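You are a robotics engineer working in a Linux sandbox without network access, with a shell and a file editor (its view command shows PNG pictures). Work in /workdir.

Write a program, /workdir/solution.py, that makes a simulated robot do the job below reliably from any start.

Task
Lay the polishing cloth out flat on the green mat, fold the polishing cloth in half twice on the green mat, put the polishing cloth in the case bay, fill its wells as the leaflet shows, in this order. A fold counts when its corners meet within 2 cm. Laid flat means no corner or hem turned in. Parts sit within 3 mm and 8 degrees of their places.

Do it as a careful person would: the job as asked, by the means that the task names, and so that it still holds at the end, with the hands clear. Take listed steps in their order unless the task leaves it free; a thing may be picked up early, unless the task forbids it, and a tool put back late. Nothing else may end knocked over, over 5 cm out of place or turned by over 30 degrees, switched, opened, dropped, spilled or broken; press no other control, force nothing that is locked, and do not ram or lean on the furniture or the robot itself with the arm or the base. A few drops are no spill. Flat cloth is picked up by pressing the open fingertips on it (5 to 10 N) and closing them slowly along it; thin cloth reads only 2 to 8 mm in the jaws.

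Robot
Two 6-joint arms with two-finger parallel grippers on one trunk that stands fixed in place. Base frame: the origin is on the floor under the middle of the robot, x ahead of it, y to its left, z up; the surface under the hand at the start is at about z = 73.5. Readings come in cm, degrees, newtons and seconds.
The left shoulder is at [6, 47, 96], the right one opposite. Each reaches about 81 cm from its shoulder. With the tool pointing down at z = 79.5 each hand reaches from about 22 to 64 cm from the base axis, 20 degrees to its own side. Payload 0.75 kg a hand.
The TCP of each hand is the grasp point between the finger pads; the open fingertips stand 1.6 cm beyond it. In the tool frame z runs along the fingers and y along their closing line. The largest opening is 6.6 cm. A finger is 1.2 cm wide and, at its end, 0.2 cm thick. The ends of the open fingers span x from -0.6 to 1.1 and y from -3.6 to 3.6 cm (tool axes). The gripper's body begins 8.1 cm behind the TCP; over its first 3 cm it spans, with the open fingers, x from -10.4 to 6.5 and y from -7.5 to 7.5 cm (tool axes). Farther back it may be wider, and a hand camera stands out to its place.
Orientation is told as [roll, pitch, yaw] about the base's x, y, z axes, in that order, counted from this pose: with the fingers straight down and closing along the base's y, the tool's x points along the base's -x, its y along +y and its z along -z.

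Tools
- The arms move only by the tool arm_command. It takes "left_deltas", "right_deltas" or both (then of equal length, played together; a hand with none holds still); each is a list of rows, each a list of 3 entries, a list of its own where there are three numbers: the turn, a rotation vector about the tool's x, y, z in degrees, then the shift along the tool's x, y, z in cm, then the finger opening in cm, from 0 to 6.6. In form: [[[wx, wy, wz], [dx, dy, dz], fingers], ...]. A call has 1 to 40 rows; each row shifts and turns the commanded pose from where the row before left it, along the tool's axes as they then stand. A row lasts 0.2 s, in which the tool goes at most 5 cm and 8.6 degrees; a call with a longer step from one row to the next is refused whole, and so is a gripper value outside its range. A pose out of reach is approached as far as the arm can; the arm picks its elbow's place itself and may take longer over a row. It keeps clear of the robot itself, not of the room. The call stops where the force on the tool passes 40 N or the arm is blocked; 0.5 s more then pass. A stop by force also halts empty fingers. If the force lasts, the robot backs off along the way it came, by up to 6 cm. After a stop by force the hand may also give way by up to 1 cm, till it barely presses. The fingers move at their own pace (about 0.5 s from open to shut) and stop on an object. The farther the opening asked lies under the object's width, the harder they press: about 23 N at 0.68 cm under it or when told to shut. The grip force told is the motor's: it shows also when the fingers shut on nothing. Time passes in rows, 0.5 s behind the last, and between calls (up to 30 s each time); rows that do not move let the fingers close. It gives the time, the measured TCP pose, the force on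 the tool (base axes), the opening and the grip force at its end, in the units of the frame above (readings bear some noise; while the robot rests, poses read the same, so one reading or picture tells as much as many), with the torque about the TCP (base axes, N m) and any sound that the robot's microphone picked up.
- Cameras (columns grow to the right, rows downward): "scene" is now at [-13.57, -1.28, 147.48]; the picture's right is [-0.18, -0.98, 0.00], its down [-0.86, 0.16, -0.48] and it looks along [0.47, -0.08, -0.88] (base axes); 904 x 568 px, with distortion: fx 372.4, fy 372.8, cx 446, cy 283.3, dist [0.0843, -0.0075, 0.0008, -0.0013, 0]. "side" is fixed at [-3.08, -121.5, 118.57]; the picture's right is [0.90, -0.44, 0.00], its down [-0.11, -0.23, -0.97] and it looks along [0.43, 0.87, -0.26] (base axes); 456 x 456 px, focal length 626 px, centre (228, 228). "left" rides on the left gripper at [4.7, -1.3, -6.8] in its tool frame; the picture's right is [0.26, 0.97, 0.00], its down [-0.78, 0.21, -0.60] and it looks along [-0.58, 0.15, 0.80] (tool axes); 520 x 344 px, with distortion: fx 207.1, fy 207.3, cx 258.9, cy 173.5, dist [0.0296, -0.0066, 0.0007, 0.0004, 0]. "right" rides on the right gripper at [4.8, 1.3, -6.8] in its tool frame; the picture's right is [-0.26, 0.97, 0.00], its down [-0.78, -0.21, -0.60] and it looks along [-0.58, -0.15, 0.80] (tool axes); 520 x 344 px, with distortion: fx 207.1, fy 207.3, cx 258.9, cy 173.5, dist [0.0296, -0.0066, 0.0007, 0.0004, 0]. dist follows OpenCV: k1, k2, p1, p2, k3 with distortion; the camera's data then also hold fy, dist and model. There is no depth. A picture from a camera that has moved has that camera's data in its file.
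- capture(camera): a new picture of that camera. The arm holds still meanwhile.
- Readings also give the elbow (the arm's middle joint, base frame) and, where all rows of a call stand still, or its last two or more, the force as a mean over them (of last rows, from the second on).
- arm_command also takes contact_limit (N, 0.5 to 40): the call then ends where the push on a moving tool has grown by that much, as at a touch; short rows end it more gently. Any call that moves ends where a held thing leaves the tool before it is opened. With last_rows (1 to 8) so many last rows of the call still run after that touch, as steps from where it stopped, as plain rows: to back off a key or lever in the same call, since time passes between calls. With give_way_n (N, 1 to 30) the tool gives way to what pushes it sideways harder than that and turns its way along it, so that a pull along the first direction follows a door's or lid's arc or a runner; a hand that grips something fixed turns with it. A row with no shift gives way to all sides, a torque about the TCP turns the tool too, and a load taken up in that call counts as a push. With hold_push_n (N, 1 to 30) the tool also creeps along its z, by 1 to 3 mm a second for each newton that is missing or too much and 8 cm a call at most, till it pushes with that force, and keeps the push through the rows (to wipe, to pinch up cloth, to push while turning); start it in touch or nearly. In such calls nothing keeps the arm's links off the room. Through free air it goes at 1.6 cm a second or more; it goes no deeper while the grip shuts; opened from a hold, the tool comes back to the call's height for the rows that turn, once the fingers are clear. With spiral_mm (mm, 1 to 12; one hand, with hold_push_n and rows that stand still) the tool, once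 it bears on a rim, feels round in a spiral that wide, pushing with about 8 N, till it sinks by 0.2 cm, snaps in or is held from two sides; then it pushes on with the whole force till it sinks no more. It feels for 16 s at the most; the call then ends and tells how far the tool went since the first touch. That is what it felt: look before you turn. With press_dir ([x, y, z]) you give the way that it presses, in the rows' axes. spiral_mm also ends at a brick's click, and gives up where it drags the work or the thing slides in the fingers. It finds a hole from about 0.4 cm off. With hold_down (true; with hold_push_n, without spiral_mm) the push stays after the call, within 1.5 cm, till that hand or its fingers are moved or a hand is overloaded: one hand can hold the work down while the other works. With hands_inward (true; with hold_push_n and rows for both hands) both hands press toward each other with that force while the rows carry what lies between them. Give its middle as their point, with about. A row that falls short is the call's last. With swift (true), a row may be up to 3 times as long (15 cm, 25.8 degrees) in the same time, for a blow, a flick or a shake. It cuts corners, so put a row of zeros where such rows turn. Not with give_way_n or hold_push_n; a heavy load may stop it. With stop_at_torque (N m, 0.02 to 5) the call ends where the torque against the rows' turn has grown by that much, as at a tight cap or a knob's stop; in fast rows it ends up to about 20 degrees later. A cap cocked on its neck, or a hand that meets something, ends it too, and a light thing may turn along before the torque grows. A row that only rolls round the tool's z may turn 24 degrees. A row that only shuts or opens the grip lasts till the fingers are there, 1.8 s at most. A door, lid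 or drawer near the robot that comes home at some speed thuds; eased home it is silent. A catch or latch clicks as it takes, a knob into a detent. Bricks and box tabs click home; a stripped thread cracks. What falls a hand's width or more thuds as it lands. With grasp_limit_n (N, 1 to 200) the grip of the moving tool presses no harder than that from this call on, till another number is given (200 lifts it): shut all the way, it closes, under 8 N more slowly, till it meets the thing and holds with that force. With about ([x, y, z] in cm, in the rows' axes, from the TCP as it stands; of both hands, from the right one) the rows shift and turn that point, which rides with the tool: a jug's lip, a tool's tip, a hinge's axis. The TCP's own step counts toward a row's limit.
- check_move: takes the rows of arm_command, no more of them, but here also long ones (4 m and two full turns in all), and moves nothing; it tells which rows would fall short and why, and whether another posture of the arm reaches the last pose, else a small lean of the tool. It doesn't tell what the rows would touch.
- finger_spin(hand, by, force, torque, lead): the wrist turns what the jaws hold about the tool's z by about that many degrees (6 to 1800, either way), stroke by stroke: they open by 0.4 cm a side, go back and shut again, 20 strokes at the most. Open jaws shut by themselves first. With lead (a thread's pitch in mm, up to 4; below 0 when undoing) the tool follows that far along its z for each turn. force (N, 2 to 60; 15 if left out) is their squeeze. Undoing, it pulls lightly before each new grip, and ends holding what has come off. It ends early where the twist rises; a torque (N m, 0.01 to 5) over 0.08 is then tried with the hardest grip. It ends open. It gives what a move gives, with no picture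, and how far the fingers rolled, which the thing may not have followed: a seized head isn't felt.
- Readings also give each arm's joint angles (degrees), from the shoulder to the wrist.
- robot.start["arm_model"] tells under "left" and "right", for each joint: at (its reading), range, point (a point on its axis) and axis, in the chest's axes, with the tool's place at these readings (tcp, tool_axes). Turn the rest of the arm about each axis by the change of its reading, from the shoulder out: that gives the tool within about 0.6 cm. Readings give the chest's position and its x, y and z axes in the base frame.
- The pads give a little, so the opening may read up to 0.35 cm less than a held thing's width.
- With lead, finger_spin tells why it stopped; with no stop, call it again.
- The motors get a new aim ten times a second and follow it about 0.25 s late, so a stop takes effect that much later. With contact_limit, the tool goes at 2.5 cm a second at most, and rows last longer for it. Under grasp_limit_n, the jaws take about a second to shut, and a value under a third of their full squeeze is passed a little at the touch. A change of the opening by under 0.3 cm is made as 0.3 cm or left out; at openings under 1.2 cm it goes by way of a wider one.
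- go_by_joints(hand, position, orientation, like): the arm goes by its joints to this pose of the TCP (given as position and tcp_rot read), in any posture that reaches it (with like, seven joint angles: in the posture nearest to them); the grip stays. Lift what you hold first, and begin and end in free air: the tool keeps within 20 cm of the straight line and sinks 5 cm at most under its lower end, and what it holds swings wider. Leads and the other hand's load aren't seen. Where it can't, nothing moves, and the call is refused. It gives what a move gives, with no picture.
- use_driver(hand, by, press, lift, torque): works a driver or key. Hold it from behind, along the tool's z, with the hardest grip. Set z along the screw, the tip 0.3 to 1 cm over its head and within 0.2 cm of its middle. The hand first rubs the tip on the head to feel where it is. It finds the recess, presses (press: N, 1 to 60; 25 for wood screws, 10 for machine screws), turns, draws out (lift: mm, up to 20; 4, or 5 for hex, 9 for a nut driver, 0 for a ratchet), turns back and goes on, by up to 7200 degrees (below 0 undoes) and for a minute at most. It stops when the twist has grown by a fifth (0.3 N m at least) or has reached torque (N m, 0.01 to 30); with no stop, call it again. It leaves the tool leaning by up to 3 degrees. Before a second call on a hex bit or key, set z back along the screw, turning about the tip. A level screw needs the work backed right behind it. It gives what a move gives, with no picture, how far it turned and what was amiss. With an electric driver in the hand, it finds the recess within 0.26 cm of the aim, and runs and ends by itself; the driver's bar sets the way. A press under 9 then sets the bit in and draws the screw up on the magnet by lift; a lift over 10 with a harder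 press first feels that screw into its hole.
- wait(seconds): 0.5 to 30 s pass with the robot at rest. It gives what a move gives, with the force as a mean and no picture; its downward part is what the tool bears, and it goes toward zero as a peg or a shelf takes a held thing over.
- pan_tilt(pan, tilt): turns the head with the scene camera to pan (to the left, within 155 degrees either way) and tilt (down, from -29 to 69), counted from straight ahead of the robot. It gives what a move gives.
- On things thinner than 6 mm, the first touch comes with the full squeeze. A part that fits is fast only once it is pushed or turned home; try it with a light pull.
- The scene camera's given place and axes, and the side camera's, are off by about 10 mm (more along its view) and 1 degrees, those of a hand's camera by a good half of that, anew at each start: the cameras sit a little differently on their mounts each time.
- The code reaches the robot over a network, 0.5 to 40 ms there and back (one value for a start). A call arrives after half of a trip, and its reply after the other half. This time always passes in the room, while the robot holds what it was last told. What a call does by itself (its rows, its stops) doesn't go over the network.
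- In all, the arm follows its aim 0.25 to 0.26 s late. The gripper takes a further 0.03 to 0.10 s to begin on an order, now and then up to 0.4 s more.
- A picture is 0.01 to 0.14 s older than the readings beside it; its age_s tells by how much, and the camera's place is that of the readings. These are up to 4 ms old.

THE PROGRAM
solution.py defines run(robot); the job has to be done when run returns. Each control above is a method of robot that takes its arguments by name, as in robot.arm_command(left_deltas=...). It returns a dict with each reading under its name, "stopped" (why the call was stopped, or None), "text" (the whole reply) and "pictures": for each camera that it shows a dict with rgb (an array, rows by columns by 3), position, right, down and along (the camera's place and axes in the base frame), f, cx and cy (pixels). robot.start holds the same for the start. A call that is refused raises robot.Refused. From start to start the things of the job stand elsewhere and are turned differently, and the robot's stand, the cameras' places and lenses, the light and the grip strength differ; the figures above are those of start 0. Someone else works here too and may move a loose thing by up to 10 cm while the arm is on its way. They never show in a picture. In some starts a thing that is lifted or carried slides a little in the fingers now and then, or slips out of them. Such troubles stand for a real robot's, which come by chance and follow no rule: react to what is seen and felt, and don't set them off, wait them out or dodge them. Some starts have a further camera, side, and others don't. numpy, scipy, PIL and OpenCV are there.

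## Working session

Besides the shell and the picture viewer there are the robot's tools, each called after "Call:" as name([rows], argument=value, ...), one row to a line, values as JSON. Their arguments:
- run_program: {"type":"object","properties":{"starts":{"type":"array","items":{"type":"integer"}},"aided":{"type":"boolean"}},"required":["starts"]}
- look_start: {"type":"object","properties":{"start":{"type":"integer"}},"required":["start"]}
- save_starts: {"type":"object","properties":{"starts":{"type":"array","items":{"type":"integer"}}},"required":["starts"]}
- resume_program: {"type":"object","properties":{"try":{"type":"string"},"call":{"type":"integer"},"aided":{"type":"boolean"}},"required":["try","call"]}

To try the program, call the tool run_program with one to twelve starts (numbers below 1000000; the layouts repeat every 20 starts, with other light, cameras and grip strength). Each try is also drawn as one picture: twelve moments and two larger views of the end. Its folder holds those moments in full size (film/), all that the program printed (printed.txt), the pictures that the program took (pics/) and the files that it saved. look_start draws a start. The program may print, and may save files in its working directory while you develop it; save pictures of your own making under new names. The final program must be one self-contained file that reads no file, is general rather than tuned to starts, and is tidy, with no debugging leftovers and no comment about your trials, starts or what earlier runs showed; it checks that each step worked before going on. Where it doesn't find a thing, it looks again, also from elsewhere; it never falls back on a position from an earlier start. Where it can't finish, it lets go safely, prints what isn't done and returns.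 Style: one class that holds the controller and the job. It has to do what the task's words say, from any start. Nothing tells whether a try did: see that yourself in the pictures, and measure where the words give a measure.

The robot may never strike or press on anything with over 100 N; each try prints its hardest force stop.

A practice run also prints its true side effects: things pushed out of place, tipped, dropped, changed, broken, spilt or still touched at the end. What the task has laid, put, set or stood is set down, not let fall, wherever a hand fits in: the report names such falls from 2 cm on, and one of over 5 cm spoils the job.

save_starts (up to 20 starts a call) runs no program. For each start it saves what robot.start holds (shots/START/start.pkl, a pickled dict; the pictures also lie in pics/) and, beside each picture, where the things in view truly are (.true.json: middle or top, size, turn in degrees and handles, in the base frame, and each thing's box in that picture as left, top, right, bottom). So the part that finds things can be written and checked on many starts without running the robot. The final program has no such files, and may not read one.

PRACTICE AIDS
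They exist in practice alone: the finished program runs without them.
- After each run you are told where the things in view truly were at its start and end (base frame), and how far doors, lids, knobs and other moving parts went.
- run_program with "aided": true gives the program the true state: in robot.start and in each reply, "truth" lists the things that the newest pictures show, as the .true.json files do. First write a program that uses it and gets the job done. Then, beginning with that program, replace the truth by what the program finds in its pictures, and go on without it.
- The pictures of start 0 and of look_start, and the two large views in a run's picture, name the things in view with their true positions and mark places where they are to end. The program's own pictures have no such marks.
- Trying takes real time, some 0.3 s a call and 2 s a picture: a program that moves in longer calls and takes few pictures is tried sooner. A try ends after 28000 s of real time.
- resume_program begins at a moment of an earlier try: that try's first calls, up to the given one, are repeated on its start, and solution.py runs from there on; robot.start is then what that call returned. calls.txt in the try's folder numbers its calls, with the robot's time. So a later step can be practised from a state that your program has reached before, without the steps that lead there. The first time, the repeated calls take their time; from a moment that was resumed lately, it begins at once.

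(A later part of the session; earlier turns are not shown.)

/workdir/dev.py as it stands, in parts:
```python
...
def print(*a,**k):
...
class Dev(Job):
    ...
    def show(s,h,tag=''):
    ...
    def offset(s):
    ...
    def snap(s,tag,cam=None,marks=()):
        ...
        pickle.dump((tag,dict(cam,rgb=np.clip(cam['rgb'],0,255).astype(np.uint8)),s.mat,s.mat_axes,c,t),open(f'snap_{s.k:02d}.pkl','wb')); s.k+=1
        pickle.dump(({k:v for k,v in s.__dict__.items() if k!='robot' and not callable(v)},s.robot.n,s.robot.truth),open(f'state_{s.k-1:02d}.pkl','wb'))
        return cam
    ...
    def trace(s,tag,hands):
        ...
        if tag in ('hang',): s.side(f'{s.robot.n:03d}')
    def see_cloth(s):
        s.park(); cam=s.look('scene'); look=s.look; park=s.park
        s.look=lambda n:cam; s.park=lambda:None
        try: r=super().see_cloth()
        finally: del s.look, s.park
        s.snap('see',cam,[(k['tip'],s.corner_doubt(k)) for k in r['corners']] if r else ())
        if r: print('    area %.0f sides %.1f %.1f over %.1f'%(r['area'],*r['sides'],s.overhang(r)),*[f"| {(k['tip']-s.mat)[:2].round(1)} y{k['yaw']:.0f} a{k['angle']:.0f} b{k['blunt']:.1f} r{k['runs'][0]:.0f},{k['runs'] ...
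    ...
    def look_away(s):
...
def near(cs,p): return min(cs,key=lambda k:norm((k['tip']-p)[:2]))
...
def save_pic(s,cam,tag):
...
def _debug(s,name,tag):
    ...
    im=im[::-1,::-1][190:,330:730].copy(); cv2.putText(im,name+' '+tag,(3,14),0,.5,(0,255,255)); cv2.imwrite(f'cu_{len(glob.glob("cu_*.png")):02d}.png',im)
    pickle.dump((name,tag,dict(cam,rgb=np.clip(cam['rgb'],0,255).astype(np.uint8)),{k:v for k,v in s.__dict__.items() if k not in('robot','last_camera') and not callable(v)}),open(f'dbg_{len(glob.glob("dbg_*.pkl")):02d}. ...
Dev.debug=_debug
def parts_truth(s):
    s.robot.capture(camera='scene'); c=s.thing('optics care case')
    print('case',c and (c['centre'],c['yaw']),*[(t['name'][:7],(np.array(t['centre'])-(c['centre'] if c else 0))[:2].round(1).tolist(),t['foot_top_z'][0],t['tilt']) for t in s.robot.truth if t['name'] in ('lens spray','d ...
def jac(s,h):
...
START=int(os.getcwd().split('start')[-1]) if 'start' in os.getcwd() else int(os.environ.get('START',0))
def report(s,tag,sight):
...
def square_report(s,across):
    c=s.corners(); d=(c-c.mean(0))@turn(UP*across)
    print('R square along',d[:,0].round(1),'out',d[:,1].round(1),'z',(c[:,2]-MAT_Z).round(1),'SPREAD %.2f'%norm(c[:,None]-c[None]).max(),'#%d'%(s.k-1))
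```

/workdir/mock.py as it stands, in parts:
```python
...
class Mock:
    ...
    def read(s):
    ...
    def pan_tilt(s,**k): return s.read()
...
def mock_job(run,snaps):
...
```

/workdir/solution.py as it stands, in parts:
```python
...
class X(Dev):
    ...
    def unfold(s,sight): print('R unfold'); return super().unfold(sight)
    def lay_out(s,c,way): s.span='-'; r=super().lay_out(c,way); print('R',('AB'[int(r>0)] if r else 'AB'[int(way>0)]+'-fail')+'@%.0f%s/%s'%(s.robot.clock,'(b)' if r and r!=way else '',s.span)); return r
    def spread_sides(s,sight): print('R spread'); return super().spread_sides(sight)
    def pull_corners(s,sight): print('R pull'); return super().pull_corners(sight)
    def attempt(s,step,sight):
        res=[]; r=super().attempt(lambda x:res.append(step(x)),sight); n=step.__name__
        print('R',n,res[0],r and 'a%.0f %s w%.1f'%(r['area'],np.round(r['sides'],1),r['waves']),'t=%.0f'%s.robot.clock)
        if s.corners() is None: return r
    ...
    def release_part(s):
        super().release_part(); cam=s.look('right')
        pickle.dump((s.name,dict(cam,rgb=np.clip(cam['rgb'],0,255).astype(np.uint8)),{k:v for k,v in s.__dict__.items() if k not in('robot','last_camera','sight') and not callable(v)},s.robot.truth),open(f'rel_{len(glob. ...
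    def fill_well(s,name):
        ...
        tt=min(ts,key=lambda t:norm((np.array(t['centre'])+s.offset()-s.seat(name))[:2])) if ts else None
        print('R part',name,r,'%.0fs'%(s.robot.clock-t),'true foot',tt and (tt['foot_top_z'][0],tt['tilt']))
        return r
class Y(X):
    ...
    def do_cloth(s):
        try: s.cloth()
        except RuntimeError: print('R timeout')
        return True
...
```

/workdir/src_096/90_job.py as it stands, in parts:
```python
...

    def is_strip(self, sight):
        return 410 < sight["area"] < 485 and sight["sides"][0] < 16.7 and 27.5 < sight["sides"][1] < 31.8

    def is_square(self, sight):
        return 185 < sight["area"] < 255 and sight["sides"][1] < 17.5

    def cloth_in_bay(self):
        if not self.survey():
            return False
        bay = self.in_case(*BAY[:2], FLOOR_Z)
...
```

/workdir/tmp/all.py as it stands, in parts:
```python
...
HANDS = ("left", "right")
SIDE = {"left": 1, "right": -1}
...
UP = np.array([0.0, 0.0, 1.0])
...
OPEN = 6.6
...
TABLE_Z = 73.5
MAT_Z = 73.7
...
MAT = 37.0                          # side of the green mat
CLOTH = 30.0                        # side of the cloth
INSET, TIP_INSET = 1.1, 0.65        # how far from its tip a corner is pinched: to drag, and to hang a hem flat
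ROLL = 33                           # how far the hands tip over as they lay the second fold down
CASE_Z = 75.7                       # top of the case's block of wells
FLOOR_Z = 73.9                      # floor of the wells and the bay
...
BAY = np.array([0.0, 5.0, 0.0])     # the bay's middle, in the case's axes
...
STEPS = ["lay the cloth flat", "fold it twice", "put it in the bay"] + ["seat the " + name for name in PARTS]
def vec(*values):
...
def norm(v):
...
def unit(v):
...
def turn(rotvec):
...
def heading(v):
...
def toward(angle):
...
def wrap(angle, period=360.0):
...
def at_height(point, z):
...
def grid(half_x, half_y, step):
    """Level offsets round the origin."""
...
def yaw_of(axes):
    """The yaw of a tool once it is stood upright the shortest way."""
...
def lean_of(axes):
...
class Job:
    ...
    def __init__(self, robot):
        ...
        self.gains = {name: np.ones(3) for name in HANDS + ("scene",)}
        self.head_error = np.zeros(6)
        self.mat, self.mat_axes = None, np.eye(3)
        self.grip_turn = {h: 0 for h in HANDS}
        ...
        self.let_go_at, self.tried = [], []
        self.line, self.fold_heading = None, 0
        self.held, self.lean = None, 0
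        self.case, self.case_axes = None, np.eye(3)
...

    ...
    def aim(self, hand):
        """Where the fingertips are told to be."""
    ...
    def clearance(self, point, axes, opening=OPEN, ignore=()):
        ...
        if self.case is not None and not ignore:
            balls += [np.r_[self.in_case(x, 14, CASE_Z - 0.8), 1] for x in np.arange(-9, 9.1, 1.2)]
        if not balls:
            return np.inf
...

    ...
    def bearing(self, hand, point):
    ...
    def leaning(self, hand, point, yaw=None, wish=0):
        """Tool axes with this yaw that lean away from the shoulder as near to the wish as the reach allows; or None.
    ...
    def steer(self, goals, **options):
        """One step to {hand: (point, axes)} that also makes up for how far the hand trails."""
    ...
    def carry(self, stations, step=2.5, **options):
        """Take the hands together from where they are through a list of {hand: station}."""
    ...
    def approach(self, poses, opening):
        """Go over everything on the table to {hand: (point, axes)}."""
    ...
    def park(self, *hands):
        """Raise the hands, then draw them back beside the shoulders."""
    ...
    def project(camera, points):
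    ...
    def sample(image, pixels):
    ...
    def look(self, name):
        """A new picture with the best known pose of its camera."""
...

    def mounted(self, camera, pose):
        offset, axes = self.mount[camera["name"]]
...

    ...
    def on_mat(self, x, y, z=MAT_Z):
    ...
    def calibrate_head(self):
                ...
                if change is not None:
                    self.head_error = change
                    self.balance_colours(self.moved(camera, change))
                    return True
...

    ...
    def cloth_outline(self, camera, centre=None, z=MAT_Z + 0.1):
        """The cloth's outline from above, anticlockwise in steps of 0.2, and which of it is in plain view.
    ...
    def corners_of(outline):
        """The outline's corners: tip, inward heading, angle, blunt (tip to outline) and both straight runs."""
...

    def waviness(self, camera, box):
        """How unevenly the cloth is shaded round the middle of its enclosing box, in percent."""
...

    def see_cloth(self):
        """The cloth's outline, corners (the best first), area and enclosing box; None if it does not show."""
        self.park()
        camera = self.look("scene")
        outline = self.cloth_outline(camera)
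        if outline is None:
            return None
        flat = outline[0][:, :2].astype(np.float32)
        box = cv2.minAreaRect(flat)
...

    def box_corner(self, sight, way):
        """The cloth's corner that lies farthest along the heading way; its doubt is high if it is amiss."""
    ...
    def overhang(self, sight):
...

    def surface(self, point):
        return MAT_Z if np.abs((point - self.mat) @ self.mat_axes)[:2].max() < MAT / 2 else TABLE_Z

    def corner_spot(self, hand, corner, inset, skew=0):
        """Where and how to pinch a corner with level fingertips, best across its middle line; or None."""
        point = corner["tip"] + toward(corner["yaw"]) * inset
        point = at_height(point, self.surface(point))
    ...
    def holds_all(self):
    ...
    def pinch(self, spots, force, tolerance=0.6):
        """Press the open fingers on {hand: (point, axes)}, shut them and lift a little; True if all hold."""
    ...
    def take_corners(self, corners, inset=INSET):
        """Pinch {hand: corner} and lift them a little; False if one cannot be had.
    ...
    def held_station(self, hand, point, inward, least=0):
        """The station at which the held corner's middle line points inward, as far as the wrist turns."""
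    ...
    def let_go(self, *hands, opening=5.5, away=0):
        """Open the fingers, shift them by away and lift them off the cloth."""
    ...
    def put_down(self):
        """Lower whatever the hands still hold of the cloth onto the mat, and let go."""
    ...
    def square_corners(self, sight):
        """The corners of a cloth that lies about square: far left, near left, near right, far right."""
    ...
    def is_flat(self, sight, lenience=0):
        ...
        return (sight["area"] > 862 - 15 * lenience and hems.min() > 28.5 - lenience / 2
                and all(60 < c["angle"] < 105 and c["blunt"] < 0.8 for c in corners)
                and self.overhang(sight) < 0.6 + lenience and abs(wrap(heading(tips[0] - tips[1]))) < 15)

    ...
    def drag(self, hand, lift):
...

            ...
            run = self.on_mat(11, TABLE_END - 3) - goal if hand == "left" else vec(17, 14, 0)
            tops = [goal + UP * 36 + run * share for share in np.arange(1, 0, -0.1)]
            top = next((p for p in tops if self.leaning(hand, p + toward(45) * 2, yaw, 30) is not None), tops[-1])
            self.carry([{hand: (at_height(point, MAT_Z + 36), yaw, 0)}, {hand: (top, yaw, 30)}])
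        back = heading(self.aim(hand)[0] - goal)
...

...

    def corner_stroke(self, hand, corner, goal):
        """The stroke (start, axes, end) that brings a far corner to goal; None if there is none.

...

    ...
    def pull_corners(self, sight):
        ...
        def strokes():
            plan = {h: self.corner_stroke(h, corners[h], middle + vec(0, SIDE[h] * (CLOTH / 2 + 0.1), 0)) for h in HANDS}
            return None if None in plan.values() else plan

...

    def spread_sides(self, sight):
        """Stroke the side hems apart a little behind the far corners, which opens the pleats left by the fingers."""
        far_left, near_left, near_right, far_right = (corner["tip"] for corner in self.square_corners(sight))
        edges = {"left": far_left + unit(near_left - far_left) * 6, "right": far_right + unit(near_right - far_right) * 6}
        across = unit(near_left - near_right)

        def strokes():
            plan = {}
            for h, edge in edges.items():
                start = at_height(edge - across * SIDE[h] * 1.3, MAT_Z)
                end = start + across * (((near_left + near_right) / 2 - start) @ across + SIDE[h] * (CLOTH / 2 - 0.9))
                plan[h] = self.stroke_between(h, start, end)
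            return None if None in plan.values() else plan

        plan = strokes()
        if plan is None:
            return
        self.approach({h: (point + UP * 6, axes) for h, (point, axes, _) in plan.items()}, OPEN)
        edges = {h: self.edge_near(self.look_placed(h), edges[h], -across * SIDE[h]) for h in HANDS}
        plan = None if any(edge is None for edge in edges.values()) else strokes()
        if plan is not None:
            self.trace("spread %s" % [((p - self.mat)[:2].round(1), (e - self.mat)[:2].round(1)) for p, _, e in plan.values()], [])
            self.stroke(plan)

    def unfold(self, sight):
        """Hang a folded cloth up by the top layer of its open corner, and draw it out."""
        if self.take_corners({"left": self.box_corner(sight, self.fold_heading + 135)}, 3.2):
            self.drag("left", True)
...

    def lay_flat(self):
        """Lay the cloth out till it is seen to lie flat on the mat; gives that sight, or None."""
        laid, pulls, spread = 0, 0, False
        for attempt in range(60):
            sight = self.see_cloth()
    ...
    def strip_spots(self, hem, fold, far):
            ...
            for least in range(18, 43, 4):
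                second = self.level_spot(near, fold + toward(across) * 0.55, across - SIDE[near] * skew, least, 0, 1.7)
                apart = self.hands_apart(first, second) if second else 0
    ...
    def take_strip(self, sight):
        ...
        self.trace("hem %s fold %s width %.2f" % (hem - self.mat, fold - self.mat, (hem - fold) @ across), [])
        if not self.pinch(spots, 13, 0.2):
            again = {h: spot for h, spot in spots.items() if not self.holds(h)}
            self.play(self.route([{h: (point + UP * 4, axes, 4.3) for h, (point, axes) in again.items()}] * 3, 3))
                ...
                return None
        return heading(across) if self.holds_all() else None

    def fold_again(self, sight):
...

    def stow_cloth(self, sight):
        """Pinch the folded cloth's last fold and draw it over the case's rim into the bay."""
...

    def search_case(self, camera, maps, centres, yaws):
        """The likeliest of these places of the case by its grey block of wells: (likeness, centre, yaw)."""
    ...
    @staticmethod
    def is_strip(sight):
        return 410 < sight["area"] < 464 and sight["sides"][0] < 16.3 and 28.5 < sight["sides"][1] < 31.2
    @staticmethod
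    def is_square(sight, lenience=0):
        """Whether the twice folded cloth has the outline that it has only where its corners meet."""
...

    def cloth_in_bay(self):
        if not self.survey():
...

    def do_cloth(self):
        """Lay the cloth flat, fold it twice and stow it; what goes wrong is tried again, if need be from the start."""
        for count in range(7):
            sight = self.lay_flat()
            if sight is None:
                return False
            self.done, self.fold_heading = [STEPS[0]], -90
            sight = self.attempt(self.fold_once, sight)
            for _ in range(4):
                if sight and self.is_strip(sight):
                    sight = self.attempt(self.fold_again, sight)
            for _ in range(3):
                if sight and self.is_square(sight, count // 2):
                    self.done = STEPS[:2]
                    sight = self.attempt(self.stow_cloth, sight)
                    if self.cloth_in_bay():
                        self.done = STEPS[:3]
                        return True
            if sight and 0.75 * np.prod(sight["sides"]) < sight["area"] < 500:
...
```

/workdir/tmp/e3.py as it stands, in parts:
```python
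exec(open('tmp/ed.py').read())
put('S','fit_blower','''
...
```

View /workdir/tmp/m.png

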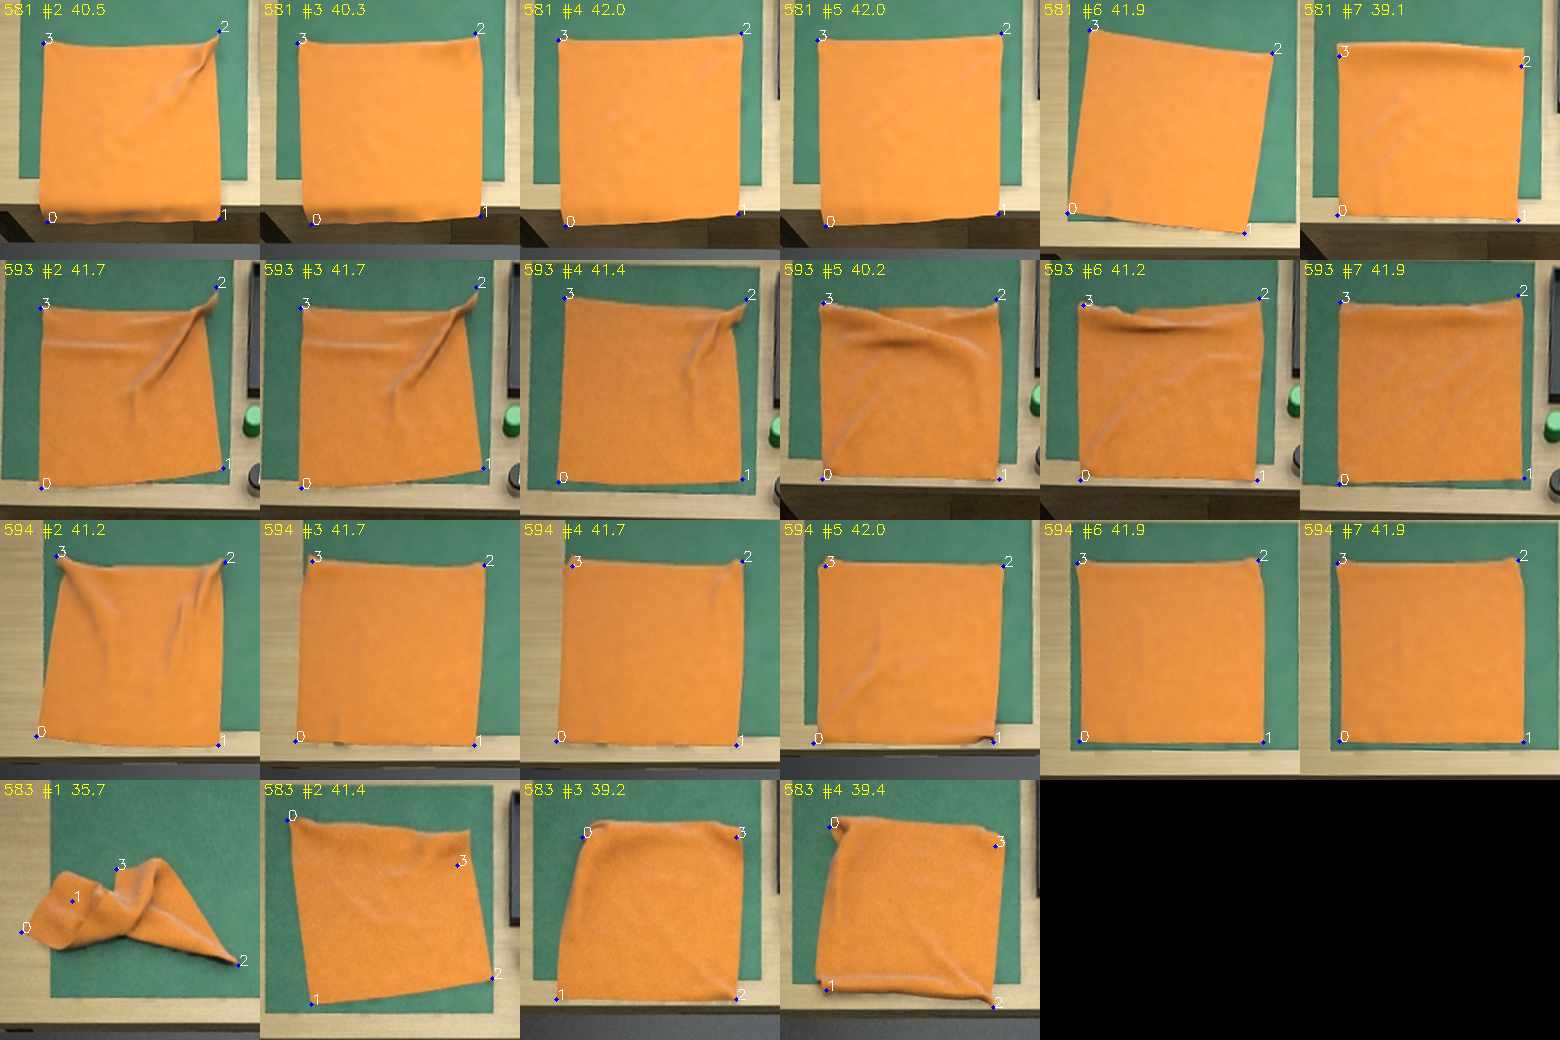

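```bash
cd /workdir; cp -r src src_106b; cat > tmp/e1.py <<'E'
exec(open('tmp/ed.py').read())
# head
sub('H','''ROLL = 33 ''','''ROUNDS = 8                          # how often the cloth is laid out and folded at the most
ROLL = 33 ''')
sub('H','''        self.head_error = np.zeros(6)
''','''        self.head_error, self.gaze, self.glancing = np.zeros(6), None, False
''')
sub('H','''        self.line, self.fold_heading = None, 0
''','''        self.line, self.fold_heading, self.lenience = None, 0, 0
''')
# arms: all rims
sub('A','''            balls += [np.r_[self.in_case(x, 14, CASE_Z - 0.8), 1] for x in np.arange(-9, 9.1, 1.2)]
''','''            rim = [(x, y) for x in np.arange(-9, 9.1, 1.2) for y in (-5.6, 14)]
            rim += [(x, y) for x in (-10.4, 10.4) for y in np.arange(-5, 13, 1.2)]
            balls += [np.r_[self.in_case(x, y, CASE_Z - 0.8), 1] for x, y in rim]
''')
# cameras
sub('C','''                    self.head_error = change
''','''                    self.head_error, self.gaze = change, vec(pan, tilt)
''')
sub('C','''    def mounted(self, camera, pose):''','''    def scene_views(self):
        """Pictures of the table with the hands parked: in the head's usual pose, then, if asked for, in others."""
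        self.park()
        for count, change in enumerate(((0, 0), (-20, 5), (20, -5))):
            if count or self.glancing:
                pan, tilt = (self.gaze + change).tolist()
                self.reading, self.glancing = self.robot.pan_tilt(pan=pan, tilt=tilt), count > 0
            yield self.look("scene")

    def mounted(self, camera, pose):''')
put('CS','waviness','')
put('CS','see_cloth','''
    def sight_of(self, outline):
        """The cloth's outline, its corners (the best first), its area and its enclosing box."""
        flat = outline[0][:, :2].astype(np.float32)
        box = cv2.minAreaRect(flat)
        return {"outline": outline[0], "corners": sorted(self.corners_of(outline), key=self.corner_doubt),
                "area": cv2.contourArea(flat), "sides": sorted(box[1]),
                "box": np.array([at_height(p, MAT_Z) for p in cv2.boxPoints(box)])}

    def see_cloth(self):
        """The sight of the cloth round the mat or else in the bay; None if it does not show."""
        for camera in self.scene_views():
            outline = self.cloth_outline(camera) or self.cloth_outline(camera, self.bay(), FLOOR_Z + 0.6)
            sight = outline and self.sight_of(outline)
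            if sight and sight["area"] > 60:
                return sight
        return None

    def layer_step(self, camera, outline, way):
        """How plainly the hem of an upper layer shows, in percent, inside the edge that faces the heading way."""
        inside = np.zeros(camera["rgb"].shape[:2], np.float32)
        cv2.fillPoly(inside, [self.project(camera, outline).round().astype(np.int32)], 1)
        middle, steps = outline.mean(0), []
        band = grid(3.5, 9, 0.1).reshape(-1, 71, 3) + vec(((outline - middle) @ toward(way)).max() - 2.5, 0, 0)
        for slant in range(-12, 13, 4):
            pixels = self.project(camera, middle + band @ turn(UP * (way + slant)).T)
            light = np.log(self.sample(camera["rgb"], pixels) @ vec(1, 0.5, 0) + 5)
            shown = cv2.erode(1.0 * (self.sample(inside, pixels) > 0.99), np.ones((9, 9)))
            fine, broad = (cv2.GaussianBlur(light * shown, (0, 0), width, sigmaY=1)
                           / (cv2.GaussianBlur(shown, (0, 0), width, sigmaY=1) + 1e-6) for width in (0.8, 2.5))
            steps.append(np.abs(cv2.blur((fine - broad) * shown, (1, 50))).max())
        return 100 * max(steps)
''')
sub('S','''    def search_case(''','''    def bay(self):
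        return self.in_case(*BAY[:2], FLOOR_Z)

    def search_case(''')
sub('S','''        self.park()
        camera = self.look("scene")
        maps = self.colour_maps(camera)
        if not self.find_case(camera, maps, self.on_mat(5, -38, CASE_Z) + grid(14, 16, 0.8), range(-40, 41, 5)):
            return False
''','''        for camera in self.scene_views():
            maps = self.colour_maps(camera)
            if self.find_case(camera, maps, self.on_mat(5, -38, CASE_Z) + grid(14, 16, 0.8), range(-40, 41, 5)):
                break
        else:
            return False
''')
# flat
sub('FL','''c["blunt"] < 0.8 for c in corners)
''','''c["blunt"] < 0.8 + lenience / 4 for c in corners)
''')
put('FL','corner_stroke','''
    def corner_stroke(self, hand, corner, near, goal):
        """The stroke (start, axes, end) that brings a far corner to goal; None if there is none.

        Where the corner is out of reach, the fingertips push it ahead from a place on the side hem toward near.
        """
        inward = toward(-135 * SIDE[hand]) * 1.3
        for back, short in [(0, 0), (0, 0.4), (0, 0.8)] + [(back, 0.4) for back in np.arange(1.5, 20, 1.5)]:
            aside = vec(0, -SIDE[hand] * min(back / 10, 0.7), 0)
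            start = inward + aside + unit(near - corner["tip"]) * back if back else toward(corner["yaw"]) * 1.3
            stroke = self.stroke_between(hand, at_height(corner["tip"] + start, MAT_Z),
                                         goal + inward + aside - vec(back + short, 0, 0))
            if stroke is not None:
                return stroke
        return None
''')
sub('FL','''            plan = {h: self.corner_stroke(h, corners[h], middle + vec(0, SIDE[h] * (CLOTH / 2 + 0.1), 0)) for h in HANDS}
''','''            plan = {h: self.corner_stroke(h, corners[h], behind, middle + vec(0, SIDE[h] * (CLOTH / 2 + 0.1), 0))
                    for h, behind in zip(HANDS, near)}
''')
put('FL','spread_sides','''
    def spread_sides(self, sight):
        """Stroke the side hems apart a little behind the far corners, which opens the pleats left by the fingers."""
        far_left, near_left, near_right, far_right = (corner["tip"] for corner in self.square_corners(sight))
        across = unit(near_left - near_right)

        def strokes(edges):
            plan = {}
            for h, edge in edges.items():
                start = at_height(edge - across * SIDE[h] * 1.3, MAT_Z)
                end = start + across * (((near_left + near_right) / 2 - start) @ across + SIDE[h] * (CLOTH / 2 - 0.9))
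                plan[h] = self.stroke_between(h, start, end)
            return None if None in plan.values() else plan

        places = [{"left": far_left + unit(near_left - far_left) * back, "right": far_right + unit(near_right - far_right) * back}
                  for back in (6, 7.5, 4.5, 9, 11)]
        edges = next(filter(strokes, places), None)
        if edges is None:
            return
        self.approach({h: (point + UP * 6, axes) for h, (point, axes, _) in strokes(edges).items()}, OPEN)
        found = {h: self.edge_near(self.look_placed(h), edges[h], -across * SIDE[h]) for h in HANDS}
        if all(edge is not None for edge in found.values()):
            plan = strokes(found) or strokes(edges)
            if plan:
                self.trace("spread %s" % [((p - self.mat)[:2].round(1), (e - self.mat)[:2].round(1)) for p, _, e in plan.values()], [])
                self.stroke(plan)
''')
put('FL','unfold','''
    def open_strip(self, sight):
        """Stroke a once folded cloth's upper corners back and lay it out by the lower ones; gives as lay_out does."""
        corners = {h: self.box_corner(sight, 45 * SIDE[h]) for h in HANDS}
        plan = {h: self.stroke_between(h, *(at_height(corners[h]["tip"] + toward(-135 * SIDE[h]) * inset, MAT_Z)
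                                            for inset in (3, 6.8))) for h in HANDS}
        if None not in plan.values():
            self.stroke(plan)
        return self.lay_out(corners, -1)

    def open_square(self, sight):
        """Hang a twice folded cloth up by the top layer of its open corner, and draw it out."""
        corner = self.box_corner(sight, self.fold_heading + 135)
        options = [(hand, inset) for inset in (2.3, 3.5, 5, 8, 11) for hand in HANDS if self.corner_spot(hand, corner, inset + 0.8)]
        if options and self.take_corners({options[0][0]: corner}, options[0][1]):
            self.drag(options[0][0], True)

    def unfold(self, sight):
        """Open a cloth that lies folded; gives the way that it was laid out, or 0."""
        laid = 0
        if sight["area"] < 330:
            self.open_square(sight)
        elif sight["sides"][0] < 19.5 and np.ptp(sight["outline"][:, 0]) < 21:
            laid = self.open_strip(sight)
        self.put_down()
        return laid
''')
sub('FL','''    def lay_flat(self):
        """Lay the cloth out till it is seen to lie flat on the mat; gives that sight, or None."""
        laid, pulls, spread = 0, 0, False
''','''    def lay_flat(self, laid):
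        """Lay the cloth out till it is seen to lie flat on the mat; gives that sight, or None.

        laid is the way that it has just been laid out, or 0.
        """
        pulls, spread = 0, False
''')
sub('FL','''            tops = [goal + UP * 36 + run * share''','''            height = 36 if hand == "left" else 42
            tops = [goal + UP * height + run * share''')
sub('FL','''(at_height(point, MAT_Z + 36), yaw, 0)''','''(at_height(point, MAT_Z + height), yaw, 0)''')
# fold
sub('FO','''fold + toward(across) * 0.55''','''fold + toward(across) * 0.62''')
sub('FO','''        if not self.pinch(spots, 13, 0.2):
            again''','''        if not self.pinch(spots, 13, 0.2) and self.lenience:
            again''')
sub('FO','''        return heading(across) if self.holds_all() else None
''','''        both_layers = self.reading[near + "_opening"] > 0.215
        return heading(across) if self.holds_all() and (both_layers or self.lenience) else None
''')
put('FO','stow_cloth','''
    def take_fold(self, sight, bite):
        """Pinch the folded cloth bite deep at the middle of its last fold; gives (that middle, inward), or None.

        A pinch that misses the inner layer has only pulled at the top one, which is then stroked back.
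        """
        ends = [self.box_corner(sight, self.fold_heading + way)["tip"] for way in (45, -45)]
        middle, yaw = (ends[0] + ends[1]) / 2, heading(ends[0] - ends[1])
        inward = toward(yaw + 90)
        spot = self.level_spot("right", middle + inward * 0.7, yaw, 0, 10)
        if spot is None:
            return None
        self.approach({"right": (middle + UP * 7, spot[1])}, OPEN)
        middle = self.edge_near(self.look_placed("right"), middle, inward)
        spot = None if middle is None else self.level_spot("right", middle + inward * (bite - 0.6) / 2, yaw, 0, 10)
        if spot is None:
            return None
        self.approach({"right": (spot[0] + UP * 4.5, spot[1])}, bite + 0.6)
        if self.pinch({"right": spot}, 15) and self.reading["right_opening"] > 0.26 - 0.04 * self.lenience:
            self.grip_turn["right"] = yaw_of(spot[1]) - heading(inward)
            return middle, inward
        self.put_down()
        for hand in HANDS[::-1]:
            stroke = self.stroke_between(hand, *(at_height(middle + inward * inset, MAT_Z) for inset in (9, 10.4)))
            if stroke:
                if hand == "left":
                    self.park("right")
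                self.stroke({hand: stroke})
                break
        return None

    def stow_cloth(self, sight, bite):
        """Pinch the folded cloth's last fold and draw it over the case's rim into the bay."""
        if not (self.survey() and self.place_by_case()):
            return False
        hand, case_error = "right", self.arm_errors["right"][-1]
        taken = self.take_fold(sight, bite)
        if taken is None:
            return False
        self.arm_errors[hand].append(case_error)
        tail, stations = taken[0] + taken[1] * 11, []
        for x, y, z in ((4.5, 14, 4.5), (3.5, 7, 4.5), (1.8, 0, 4.5), (1.2, -4, 3), (1, -6.8, 2)):
            point = at_height(self.bay() + vec(x, y, 0), MAT_Z + z)
            while self.leaning(hand, point - UP, None) is None or lean_of(self.leaning(hand, point - UP, None)) > 40:
                point = point - toward(self.bearing(hand, point)) * 0.5
            tail = point + unit(at_height(tail - point, 0)) * 11
            stations.append({hand: self.held_station(hand, point, heading(tail - point))})
        if not self.carry(stations, 1.5):
            return False
        self.steer({hand: (point, self.aim(hand)[1])})
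        self.trace("laid", [hand])
        self.let_go(hand, opening=3)
        self.fold_heading = -90
        return True
''')
put('J','is_strip','''
    def is_strip(self, sight):
        """Whether the once folded cloth has the outline that it has where its corners meet."""
        width, length = sight["sides"]
        return (435 - 7 * self.lenience < sight["area"] < 456 + 4 * self.lenience
                and width < 15.75 + self.lenience / 4 and 29 < length < 31.2)
''')
put('J','is_square','''
    def is_square(self, sight):
        """Whether the twice folded cloth lies on the mat with the outline that it has where its corners meet."""
        return (abs(sight["area"] - 227) < 16 + 3 * self.lenience and sight["sides"][1] < 16.2 + self.lenience / 4
                and self.overhang(sight) < 2)
''')
put('J','cloth_in_bay','''
    def is_in_bay(self, sight):
        if self.overhang(sight) < 2 or not self.survey():
            return False
        local = (sight["outline"] - self.bay()) @ self.case_axes
        self.trace("R in bay: area %.0f from %s to %s" % (sight["area"], local.min(0)[:2], local.max(0)[:2]), [])
        return sight["area"] > 120 and np.percentile(np.abs(local[:, :2]).max(1), 90) < 10.4

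    def corners_meet(self):
        """Whether a close look into the bay shows one square corner at the cloth's open end, and no layer set back."""
        point = self.in_case(0, 4, FLOOR_Z + 16)
        axes = self.leaning("right", point, 60)
        if axes is None:
            return False
        self.approach({"right": (point, axes)}, OPEN)
        camera = self.look("right")
        outline = self.cloth_outline(camera, self.bay(), FLOOR_Z + 0.4)
        if outline is None:
            return False
        sight = self.sight_of(outline)
        corner = self.box_corner(sight, 45)
        step = self.layer_step(camera, sight["outline"], 90 + wrap(heading(sight["box"][1] - sight["box"][0]), 90))
        self.trace("R neat? step %.2f angle %.0f blunt %.1f sides %s" % (step, corner["angle"], corner["blunt"], np.round(sight["sides"], 1)), [])
        self.last_camera = camera
        return step < 0.85 and corner["angle"] < 98 and corner["blunt"] < 0.8 and sight["sides"][1] < 16.5
''')
put('J','attempt','''
    def attempt(self, step, *arguments):
        """Do one step with the cloth, lay down what is still held and look at the outcome."""
        step(*arguments)
        self.put_down()
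        return self.see_cloth()

    def fold_and_stow(self, sight):
        """Go on from the flat cloth for as long as each step comes out right; gives the last sight of it."""
        self.fold_heading = -90
        sight = self.attempt(self.fold_once, sight)
        if sight and self.is_strip(sight):
            sight = self.attempt(self.fold_again, sight)
        for bite in (2.0, 2.4, 2.8):
            if sight and self.is_square(sight):
                sight = self.attempt(self.stow_cloth, sight, bite)
        return sight
''')
put('J','do_cloth','''
    def do_cloth(self):
        """Lay the cloth flat, fold it twice and stow it; a fold that is amiss is opened and made anew."""
        sight = None
        for count in range(ROUNDS):
            self.lenience = count // 2
            sight = self.lay_flat(self.unfold(sight) if sight else 0)
            self.done = STEPS[:1] if sight else []
            sight = sight and self.fold_and_stow(sight)
            if sight is None:
                return False
            if self.is_in_bay(sight):
                self.done.append(STEPS[2])
                if self.corners_meet():
                    self.done.append(STEPS[1])
                    break
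        return STEPS[2] in self.done
''')
E
python3 tmp/e1.py && python3 - <<'E'
exec(open('tmp/ed.py').read())
sub('dev.py','''        s.park(); cam=s.look('scene'); look=s.look; park=s.park
        s.look=lambda n:cam; s.park=lambda:None
        try: r=super().see_cloth()
        finally: del s.look, s.park
''','''        r=super().see_cloth(); cam=s.scene_cam
''')
sub('dev.py','''    def see_cloth(s):''','''    def scene_views(s):
        for cam in super().scene_views():
            s.scene_cam=cam; yield cam
    def see_cloth(s):''')
sub('dev.py',"if k!='robot' and not callable(v)},s.robot.n","if k not in('robot','scene_cam','last_camera') and not callable(v)},s.robot.n")
sub('dev.py',"if k not in('robot','last_camera') and","if k not in('robot','last_camera','scene_cam') and")
E
cat mock.py | head -70
```

```text
"""Smoke-test robot: ideal arms, pictures made from saved scene snapshots. usage: Mock(run, state, [snap indices]); job = mock_job(...)"""
import pickle,os,numpy as np,cv2
import dev
from dev import *
from builtins import print
class Refused(Exception): pass
class Mock:
    Refused=Refused
    def __init__(s,run,snaps,job):
        s.snaps=[pickle.load(open(f'/workdir/runs/{run}/snap_{k:02d}.pkl','rb')) for k in snaps]; s.i=0; s.job=job
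        s.start=pickle.load(open('/workdir/shots/0/start.pkl','rb')); s.cmd={h:job.read_tcp(h) for h in HANDS}; s.op={h:OPEN for h in HANDS}; s.t=0; s.n=0
        s.hand={h:job.camera_of(s.start['pictures'][h]) for h in HANDS}; s.held={h:0.2 for h in HANDS}
    def read(s):
        s.n+=1; r={'clock':round(s.t,1),'stopped':None,'text':'','pictures':{}}
        if s.n>4000: raise RuntimeError('endless')
        for h in HANDS:
            p,R=s.cmd[h]; tip=s.job.true_pose(h,p+R@TIP,R)[0]; d=max(0,MAT_Z+0.1-tip[2]); p=p+UP*d
            o=HANDS[h=='left']; gap=s.cmd[h][0]-s.cmd[o][0]
            if s.op[h]==0==s.op[o] and norm(gap)>28: p=p-unit(gap)*(norm(gap)-28)/2
            r[h+'_position']=p.tolist(); r[h+'_tcp_rot']=rpy(R).tolist(); r[h+'_ft_force']=[0,0,round(12*d,1)]; r[h+'_opening']=max(s.op[h],s.held[h]); r[h+'_grip_force']=0; r[h+'_joint angles']=[0]*7
        return r
    def arm_command(s,**k):
        for h in HANDS:
            rows=k.get(h+'_deltas',[]); assert len(rows)<=40
            for w,d,o in rows:
                assert norm(np.array(d))<=5.001 and norm(np.array(w))<=8.6 and 0<=o<=6.6,(w,d,o)
                p,R=s.cmd[h]; s.cmd[h]=(p+R@d,R@turn(w))
                if s.op[h]==0 and o>0 and (h=='right' or s.op['right']>0): s.i=min(s.i+1,len(s.snaps)-1)
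                s.op[h]=o
        s.t+=1; return s.read()
    def check_move(s,**k): return dict(s.read(),text='all rows reach')
    def pan_tilt(s,**k): return s.read()
    def wait(s,**k): return s.read()
    def capture(s,camera):
        tag,cam,mat,_,c,t=s.snaps[s.i]; J=s.job
        if camera=='scene': k=dict(cam); k=dict(k,at=k['at']-J.head_error[:3],axes=turn(-J.head_error[3:])@k['axes']); rgb=cam['rgb']
        elif camera=='side': raise Refused()
        else:
            r=s.read(); p=np.array(r[camera+'_position']); R=s.cmd[camera][1]; tip=p+R@TIP; k=dict(s.hand[camera],name=camera)
            true=J.mounted(k,J.true_pose(camera,tip,R)); y,x=np.mgrid[:344,:520]
            P=J.on_plane(true,np.c_[x.ravel(),y.ravel()],73.8); rgb=J.sample(cam['rgb'].astype(np.float32),J.project(cam,P).reshape(344,520,2))
            o,A=J.told_mount[camera]; k=dict(k,at=tip+R@o,axes=R@A)
        L=k['lens']; r=s.read(); r['truth']=[t,{'name':'green mat','top':J.mat.tolist()}] if t else []
        if t and c is not None: r['truth'][0]=dict(t,own_corners=c.tolist())
        r['pictures']={camera:dict(rgb=rgb/J.gains[camera],position=k['at'],right=k['axes'][:,0],down=k['axes'][:,1],along=k['axes'][:,2],f=L[0,0],fy=L[1,1],cx=L[0,2],cy=L[1,2],dist=k['dist'])}
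        return r
def mock_job(run,snaps):
    class R: start=pickle.load(open('/workdir/shots/0/start.pkl','rb')); Refused=Refused
    fresh=Dev(R); s=Dev.restore(R,run,snaps[0]); s.__dict__=dict(fresh.__dict__,**s.__dict__); s.let_go_at=[]; s.k=0
    s.robot=Spy(Mock(run,snaps,s)); s.setup=lambda:None; s.calibrate_head=lambda:True; s.calibrate_arm=lambda h:True
    os.makedirs('/workdir/tmp/mock',exist_ok=True); os.chdir('/workdir/tmp/mock'); os.system('rm -f /workdir/tmp/mock/*'); return s
if __name__=='__main__':
    import sys
    run,snaps=sys.argv[1],[int(k) for k in sys.argv[2].split(',')]
    s=mock_job(run,snaps); ns={}; exec(open('/workdir/solution.py').read(),ns); ns['Dev']=lambda robot:s; ns['run'](None)
    log=open('log.txt').read(); print(s.robot.n,'calls;',len(log.splitlines()),'lines'); print(log[log.index('Traceback'):][-900:] if 'Traceback' in log else 'no traceback')
```

```bash
cd /workdir; python3 - <<'E'
exec(open('tmp/ed.py').read())
sub('A','(-10.4, 10.4)','(-9.8, 9.8)')
put('CH','surface','''
    def surface(self, point):
        if np.abs((point - self.bay()) @ self.case_axes)[:2].max() < 10:
            return FLOOR_Z
        return MAT_Z if np.abs((point - self.mat) @ self.mat_axes)[:2].max() < MAT / 2 else TABLE_Z
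''')
E
cat > tmp/exp_d.py <<'E'
import sys; sys.path.insert(0,'/workdir')
from dev import *
from dev import print
import traceback
class Timeout(Exception): pass
class X(Dev):
    LIMIT=720
    across=0
    def see_cloth(s):
        if s.robot.clock>s.LIMIT: raise Timeout()
        s.sight=super().see_cloth(); return s.sight
    def is_flat(s,sight,lenience=0):
        r=super().is_flat(sight,lenience)
        if r: report(s,'flat@%.0f'%s.robot.clock,sight)
        return r
    def trace(s,tag,hands):
        super().trace(tag,hands)
        if tag.startswith('hang '): s.span=tag.split()[1]
        if tag=='pinch': s.ops='/'.join('%.2f'%s.reading[h+'_opening'] for h in hands)
    def draw_out(s,sight): print('R draw'); return super().draw_out(sight)
    def open_strip(s,sight): print('R unfold-strip'); return super().open_strip(sight)
    def open_square(s,sight): s.ops='-'; super().open_square(sight); print('R unfold-square',s.ops,'@%.0f'%s.robot.clock)
    def lay_out(s,c,way): s.span='-'; r=super().lay_out(c,way); print('R',('AB'[int(r>0)] if r else 'AB'[int(way>0)]+'-fail')+'@%.0f%s/%s'%(s.robot.clock,'(b)' if r and r!=way else '',s.span)); return r
    def spread_sides(s,sight): print('R spread'); return super().spread_sides(sight)
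    def pull_corners(s,sight): print('R pull'); return super().pull_corners(sight)
    def attempt(s,step,*a):
        res=[]; s.ops='-'; n=step.__name__; limit,s.LIMIT=s.LIMIT,1e9 if n!='fold_once' else s.LIMIT
        r=super().attempt(lambda *x:res.append(step(*x)),*a); s.LIMIT=limit; c=s.corners()
        sp='' if c is None or n=='fold_once' or r is None or r['area']>330 else 'SP %.2f'%norm(c[:,None]-c[None]).max()
        print('R',n,res[0],s.ops,r and 'a%.0f %s'%(r['area'],np.round(r['sides'],1)),sp,'@%.0f #%d'%(s.robot.clock,s.k-1))
        if c is None or r is None: return r
        if n=='fold_once': c=c[np.argsort(c[:,1])]; print('fold1 gaps',norm(c[0]-c[1]).round(1),norm(c[2]-c[3]).round(1))
        if n=='fold_again' and res[0]: d=(c-c.mean(0))@turn(UP*s.across); print('square along',d[:,0].round(1),'out',d[:,1].round(1))
        return r
    def corners_meet(s):
        r=super().corners_meet(); save_pic(s,s.last_camera,'bay%02d'%s.k); print('R MEET',r); return r
    def release_part(s):
        super().release_part(); cam=s.look('right')
        pickle.dump((s.name,dict(cam,rgb=np.clip(cam['rgb'],0,255).astype(np.uint8)),{k:v for k,v in s.__dict__.items() if k not in('robot','last_camera','sight','scene_cam') and not callable(v)},s.robot.truth),open(f'rel_{len(glob.glob("rel_*.pkl")):02d}.pkl','wb'))
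    def fill_well(s,name):
        s.name=name; s.LIMIT=1e9; t=s.robot.clock; r=super().fill_well(name); s.park(); cam=s.snap(name)
        ts=[t for t in s.robot.truth or [] if t['name']==(name if 'filter' not in name else 'colour filter')]
        tt=min(ts,key=lambda t:norm((np.array(t['centre'])+s.offset()-s.seat(name))[:2])) if ts else None
        print('R part',name,r,'%.0fs'%(s.robot.clock-t),'true foot',tt and (tt['foot_top_z'][0],tt['tilt']))
        return r
class Y(X):
    def corners_meet(s): return super().corners_meet() and START%2==1 and s.robot.clock<420
def run(robot):
    s=Dev(robot); s.__class__=Y
    try: s.work()
    except Timeout: print('R timeout')
    except Exception: print(traceback.format_exc())
    finally: s.held=None; s.look_away()
E
cp tmp/exp_d.py solution.py
cat > rs.sh <<'E'
#!/bin/bash
for d in runs/$1*; do echo "== ${d#runs/} L$((${d##*start}%20))"; grep -E '^R |^\[[0-9]*\] R (neat|stands)|Error' $d/log.txt | sed 's/^\[[0-9]*\] //; s/^R //; s/  */ /g; s/\[ /[/g; s/ lnrf.* top / top /; s/ t=.*//; s/fold_once True/F1/; s/fold_again True/F2/; s/fold_again/F2/; s/stow_cloth/stow/; s/true foot//' | cut -c1-${2:-130} | awk '/^(draw|pull|spread|A[-@]|B[-@]|F1|F2|stow|unfold|flat|neat|stands|part)/{if($0~/^unfold/)printf "\n  "; printf "%s; ",$0; next}{printf "%s; ",$0}'; echo " [stops f$(grep -c 'STOP.*force' $d/log.txt) l$(grep -c 'STOP.*left the' $d/log.txt) s$(grep -c 'short by' $d/log.txt)]"; done
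E
(START=580 timeout 500 python3 mock.py 106_start580 3,4,4,4,5,5,7,7,7,7,7,1,2,2,3,3,4,4,4,4,4,4,3 ; grep -E '^R |\] R ' tmp/mock/log.txt | cut -c1-150 | head -60)
```

```text
329 calls; 356 lines
no traceback
R flat@3 a865 lnrf [29.5 29.4 29.1 29.4] diag [40.8 42.2] z [0.4 0.1 0.3 0.5] top 0.5 over 0.3 #0
R fold_once True 0.20/0.20 a441 [15.1 30.2]  @30 #1
[54] R bare 0.25 t=46
[70] R bare 0.25 t=61
[86] R bare 0.25 t=76
R fold_again False 0.20/0.20 a441 [15.1 30.2]  @95 #2
R unfold-strip
R A@136/26.6
R B@172/27.2
R draw
R draw
R draw
R draw
R draw
R draw
R draw
R draw
R draw
R draw
R draw
R draw
R draw
R draw
R draw
R draw
R draw
R draw
R draw
R draw
R draw
R draw
R draw
R draw
R draw
R draw
R draw
R draw
R draw
R draw
R draw
R draw
R draw
R draw
R draw
R draw
R draw
R draw
R draw
R draw
R draw
R draw
R draw
R draw
R draw
R draw
R draw
R draw
R draw
R draw
R draw
```

```bash
cd /workdir; cat > tmp/sm.py <<'E'
import sys; sys.path.insert(0,'/workdir')
import mock,builtins
from mock import *
ns={}; exec(open('/workdir/solution.py').read(),ns)
s=mock_job('106_start580',[5,5,7,7,7,7,7,7]); s.__class__=ns['Y']; s.fold_heading=-90
sight=s.see_cloth(); print(s.is_square(sight))
sight=s.attempt(s.stow_cloth,sight,2.0); print(sight['area'])
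s.robot.r.i=1; s.robot.r.held['right']=0.33
sight=s.attempt(s.stow_cloth,sight,2.4); print(sight['area'],s.is_in_bay(sight),s.corners_meet())
print(s.unfold(sight)); print(open('log.txt').read()[-3800:])
E
START=580 python3 tmp/sm.py | cut -c1-170
```

```text
True
231.55644106229374
222.58240438345473 False False
0
[2] SNAP 0 see t=1 [[-1.6, 9.2, 0.5], [-2.0, 8.8, 0.3], [-1.7, 8.7, 0.1], [-1.8, 8.6, 0.9]] top 76.3 open 0.26
    area 223 sides 15.3 15.4 over -2.0 | [-0.9 -5.3] y135 a87 b0.2 r16,17 d0.0 | [-1.3  9.3] y-133 a93 b0.2 r16,15 d0.2 | [-16.6   9. ] y-42 a90 b0.5 r16,16 d0.5 | [-15.6
[4] case 0.94 seen 271 [  5.98 -36.15   2.  ] yaw 0.8 t=2
[4] dust blower 0.82 [ -9.12 -33.32  -0.2 ] t=2
[4] lens spray 0.84 [-17.93 -34.04  -0.2 ] t=2
[4] dusting brush 0.68 [ -8.33 -39.59  -0.2 ] t=2
[4] swab tube 0.82 [-17.41 -23.46  -0.2 ] t=2
[4] grease pot 0.94 [ -9.35 -26.74  -0.2 ] t=2
[4] green filter 0.98 [ -0.98 -55.81  -0.2 ] t=2
[4] red filter 0.86 [-13.62 -44.43  -0.2 ] t=2
[6] case seen 285 change [-1.16  0.82  1.54  0.07  0.42  0.13] t=3
[19] miss [array([ 0.02, -0.04])] t=15
[19] down off [array([-0.02,  0.04, -0.14])] t=15 | r at [-8.3 -4.8  0.1] lag [ 1.1 -1.  -1. ] yaw 3 lean 14 F [0, 0, np.float64(18.6)] op 2.6 gf 0
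[22] pinch t=18 | r at [-9.3 -3.8  2.4] lag [ 1.1 -1.   0.5] yaw 3 lean 13 F [0, 0, 0] op 0.2 gf 0
[35] miss [array([ 0.03, -0.03])] t=31
[37] slid 1.4,11 0.4,11  t=33 | r at [-8.8  4.8  0.1] lag [ 1.2 -1.  -0.5] yaw 58 lean 36 F [0, 0, np.float64(11.0)] op 0.2 gf 0
[43] SNAP 1 see t=38 [[13.2, -24.3, 0.6], [12.9, -24.9, 0.5], [13.0, -25.4, 0.3], [13.0, -26.3, 1.1]] top 76.9 open 0.27
    area 232 sides 16.3 16.7 over 22.2 | [ 13.5 -24.2] y-131 a94 b0.4 r16,18 d0.5 | [ -1.3 -25.1] y-42 a102 b0.3 r14,12 d0.6 | [ -1.1 -39.4] y43 a89 b0.6 r19,16 d0.9 | [ 
R stow_cloth False 0.20 a232 [16.3 16.7] SP 2.07 @38 #1
[45] case 0.94 seen 271 [  5.98 -36.15   2.  ] yaw 0.8 t=39
[45] dust blower 0.82 [ -9.12 -33.32  -0.2 ] t=39
[45] lens spray 0.84 [-17.93 -34.04  -0.2 ] t=39
[45] dusting brush 0.68 [ -8.33 -39.59  -0.2 ] t=39
[45] swab tube 0.82 [-17.41 -23.46  -0.2 ] t=39
[45] grease pot 0.94 [ -9.35 -26.74  -0.2 ] t=39
[45] green filter 0.98 [ -0.98 -55.81  -0.2 ] t=39
[45] red filter 0.86 [-13.62 -44.43  -0.2 ] t=39
[47] case seen 284 change [-1.19  0.85  1.48  0.03  0.32  0.1 ] t=40
[49] SNAP 2 see t=41 [[-1.6, 9.2, 0.5], [-2.0, 8.8, 0.3], [-1.7, 8.7, 0.1], [-1.8, 8.6, 0.9]] top 76.3 open 0.26
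    area 223 sides 15.3 15.4 over -2.0 | [-0.9 -5.3] y135 a87 b0.2 r16,17 d0.0 | [-1.3  9.3] y-133 a93 b0.2 r16,15 d0.2 | [-16.6   9. ] y-42 a90 b0.5 r16,16 d0.5 | [-15.6
R stow_cloth False - a223 [15.3 15.4] SP 0.81 @41 #2
R MEET False
[63] miss [array([-0.05,  0.08])] t=53
[63] down off [array([ 0.05, -0.08,  0.1 ])] t=53 | l at [-2.7  7.6  0.1] lag [-0.6  0.8 -2.9] yaw 46 lean 0 F [0, 0, np.float64(15.8)] op 4.6 gf 0
[66] pinch t=56 | l at [-2.3  7.   4.2] lag [-0.5  0.6 -1.6] yaw 46 lean 2 F [0, 0, 0] op 0.2 gf 0
[68] dragged t=58 | l at [-12.4 -10.8   2.2] lag [-0.6  0.7 -1.9] yaw -118 lean 8 F [0, 0, 0] op 0.2 gf 0
R unfold-square 0.20 @58
```

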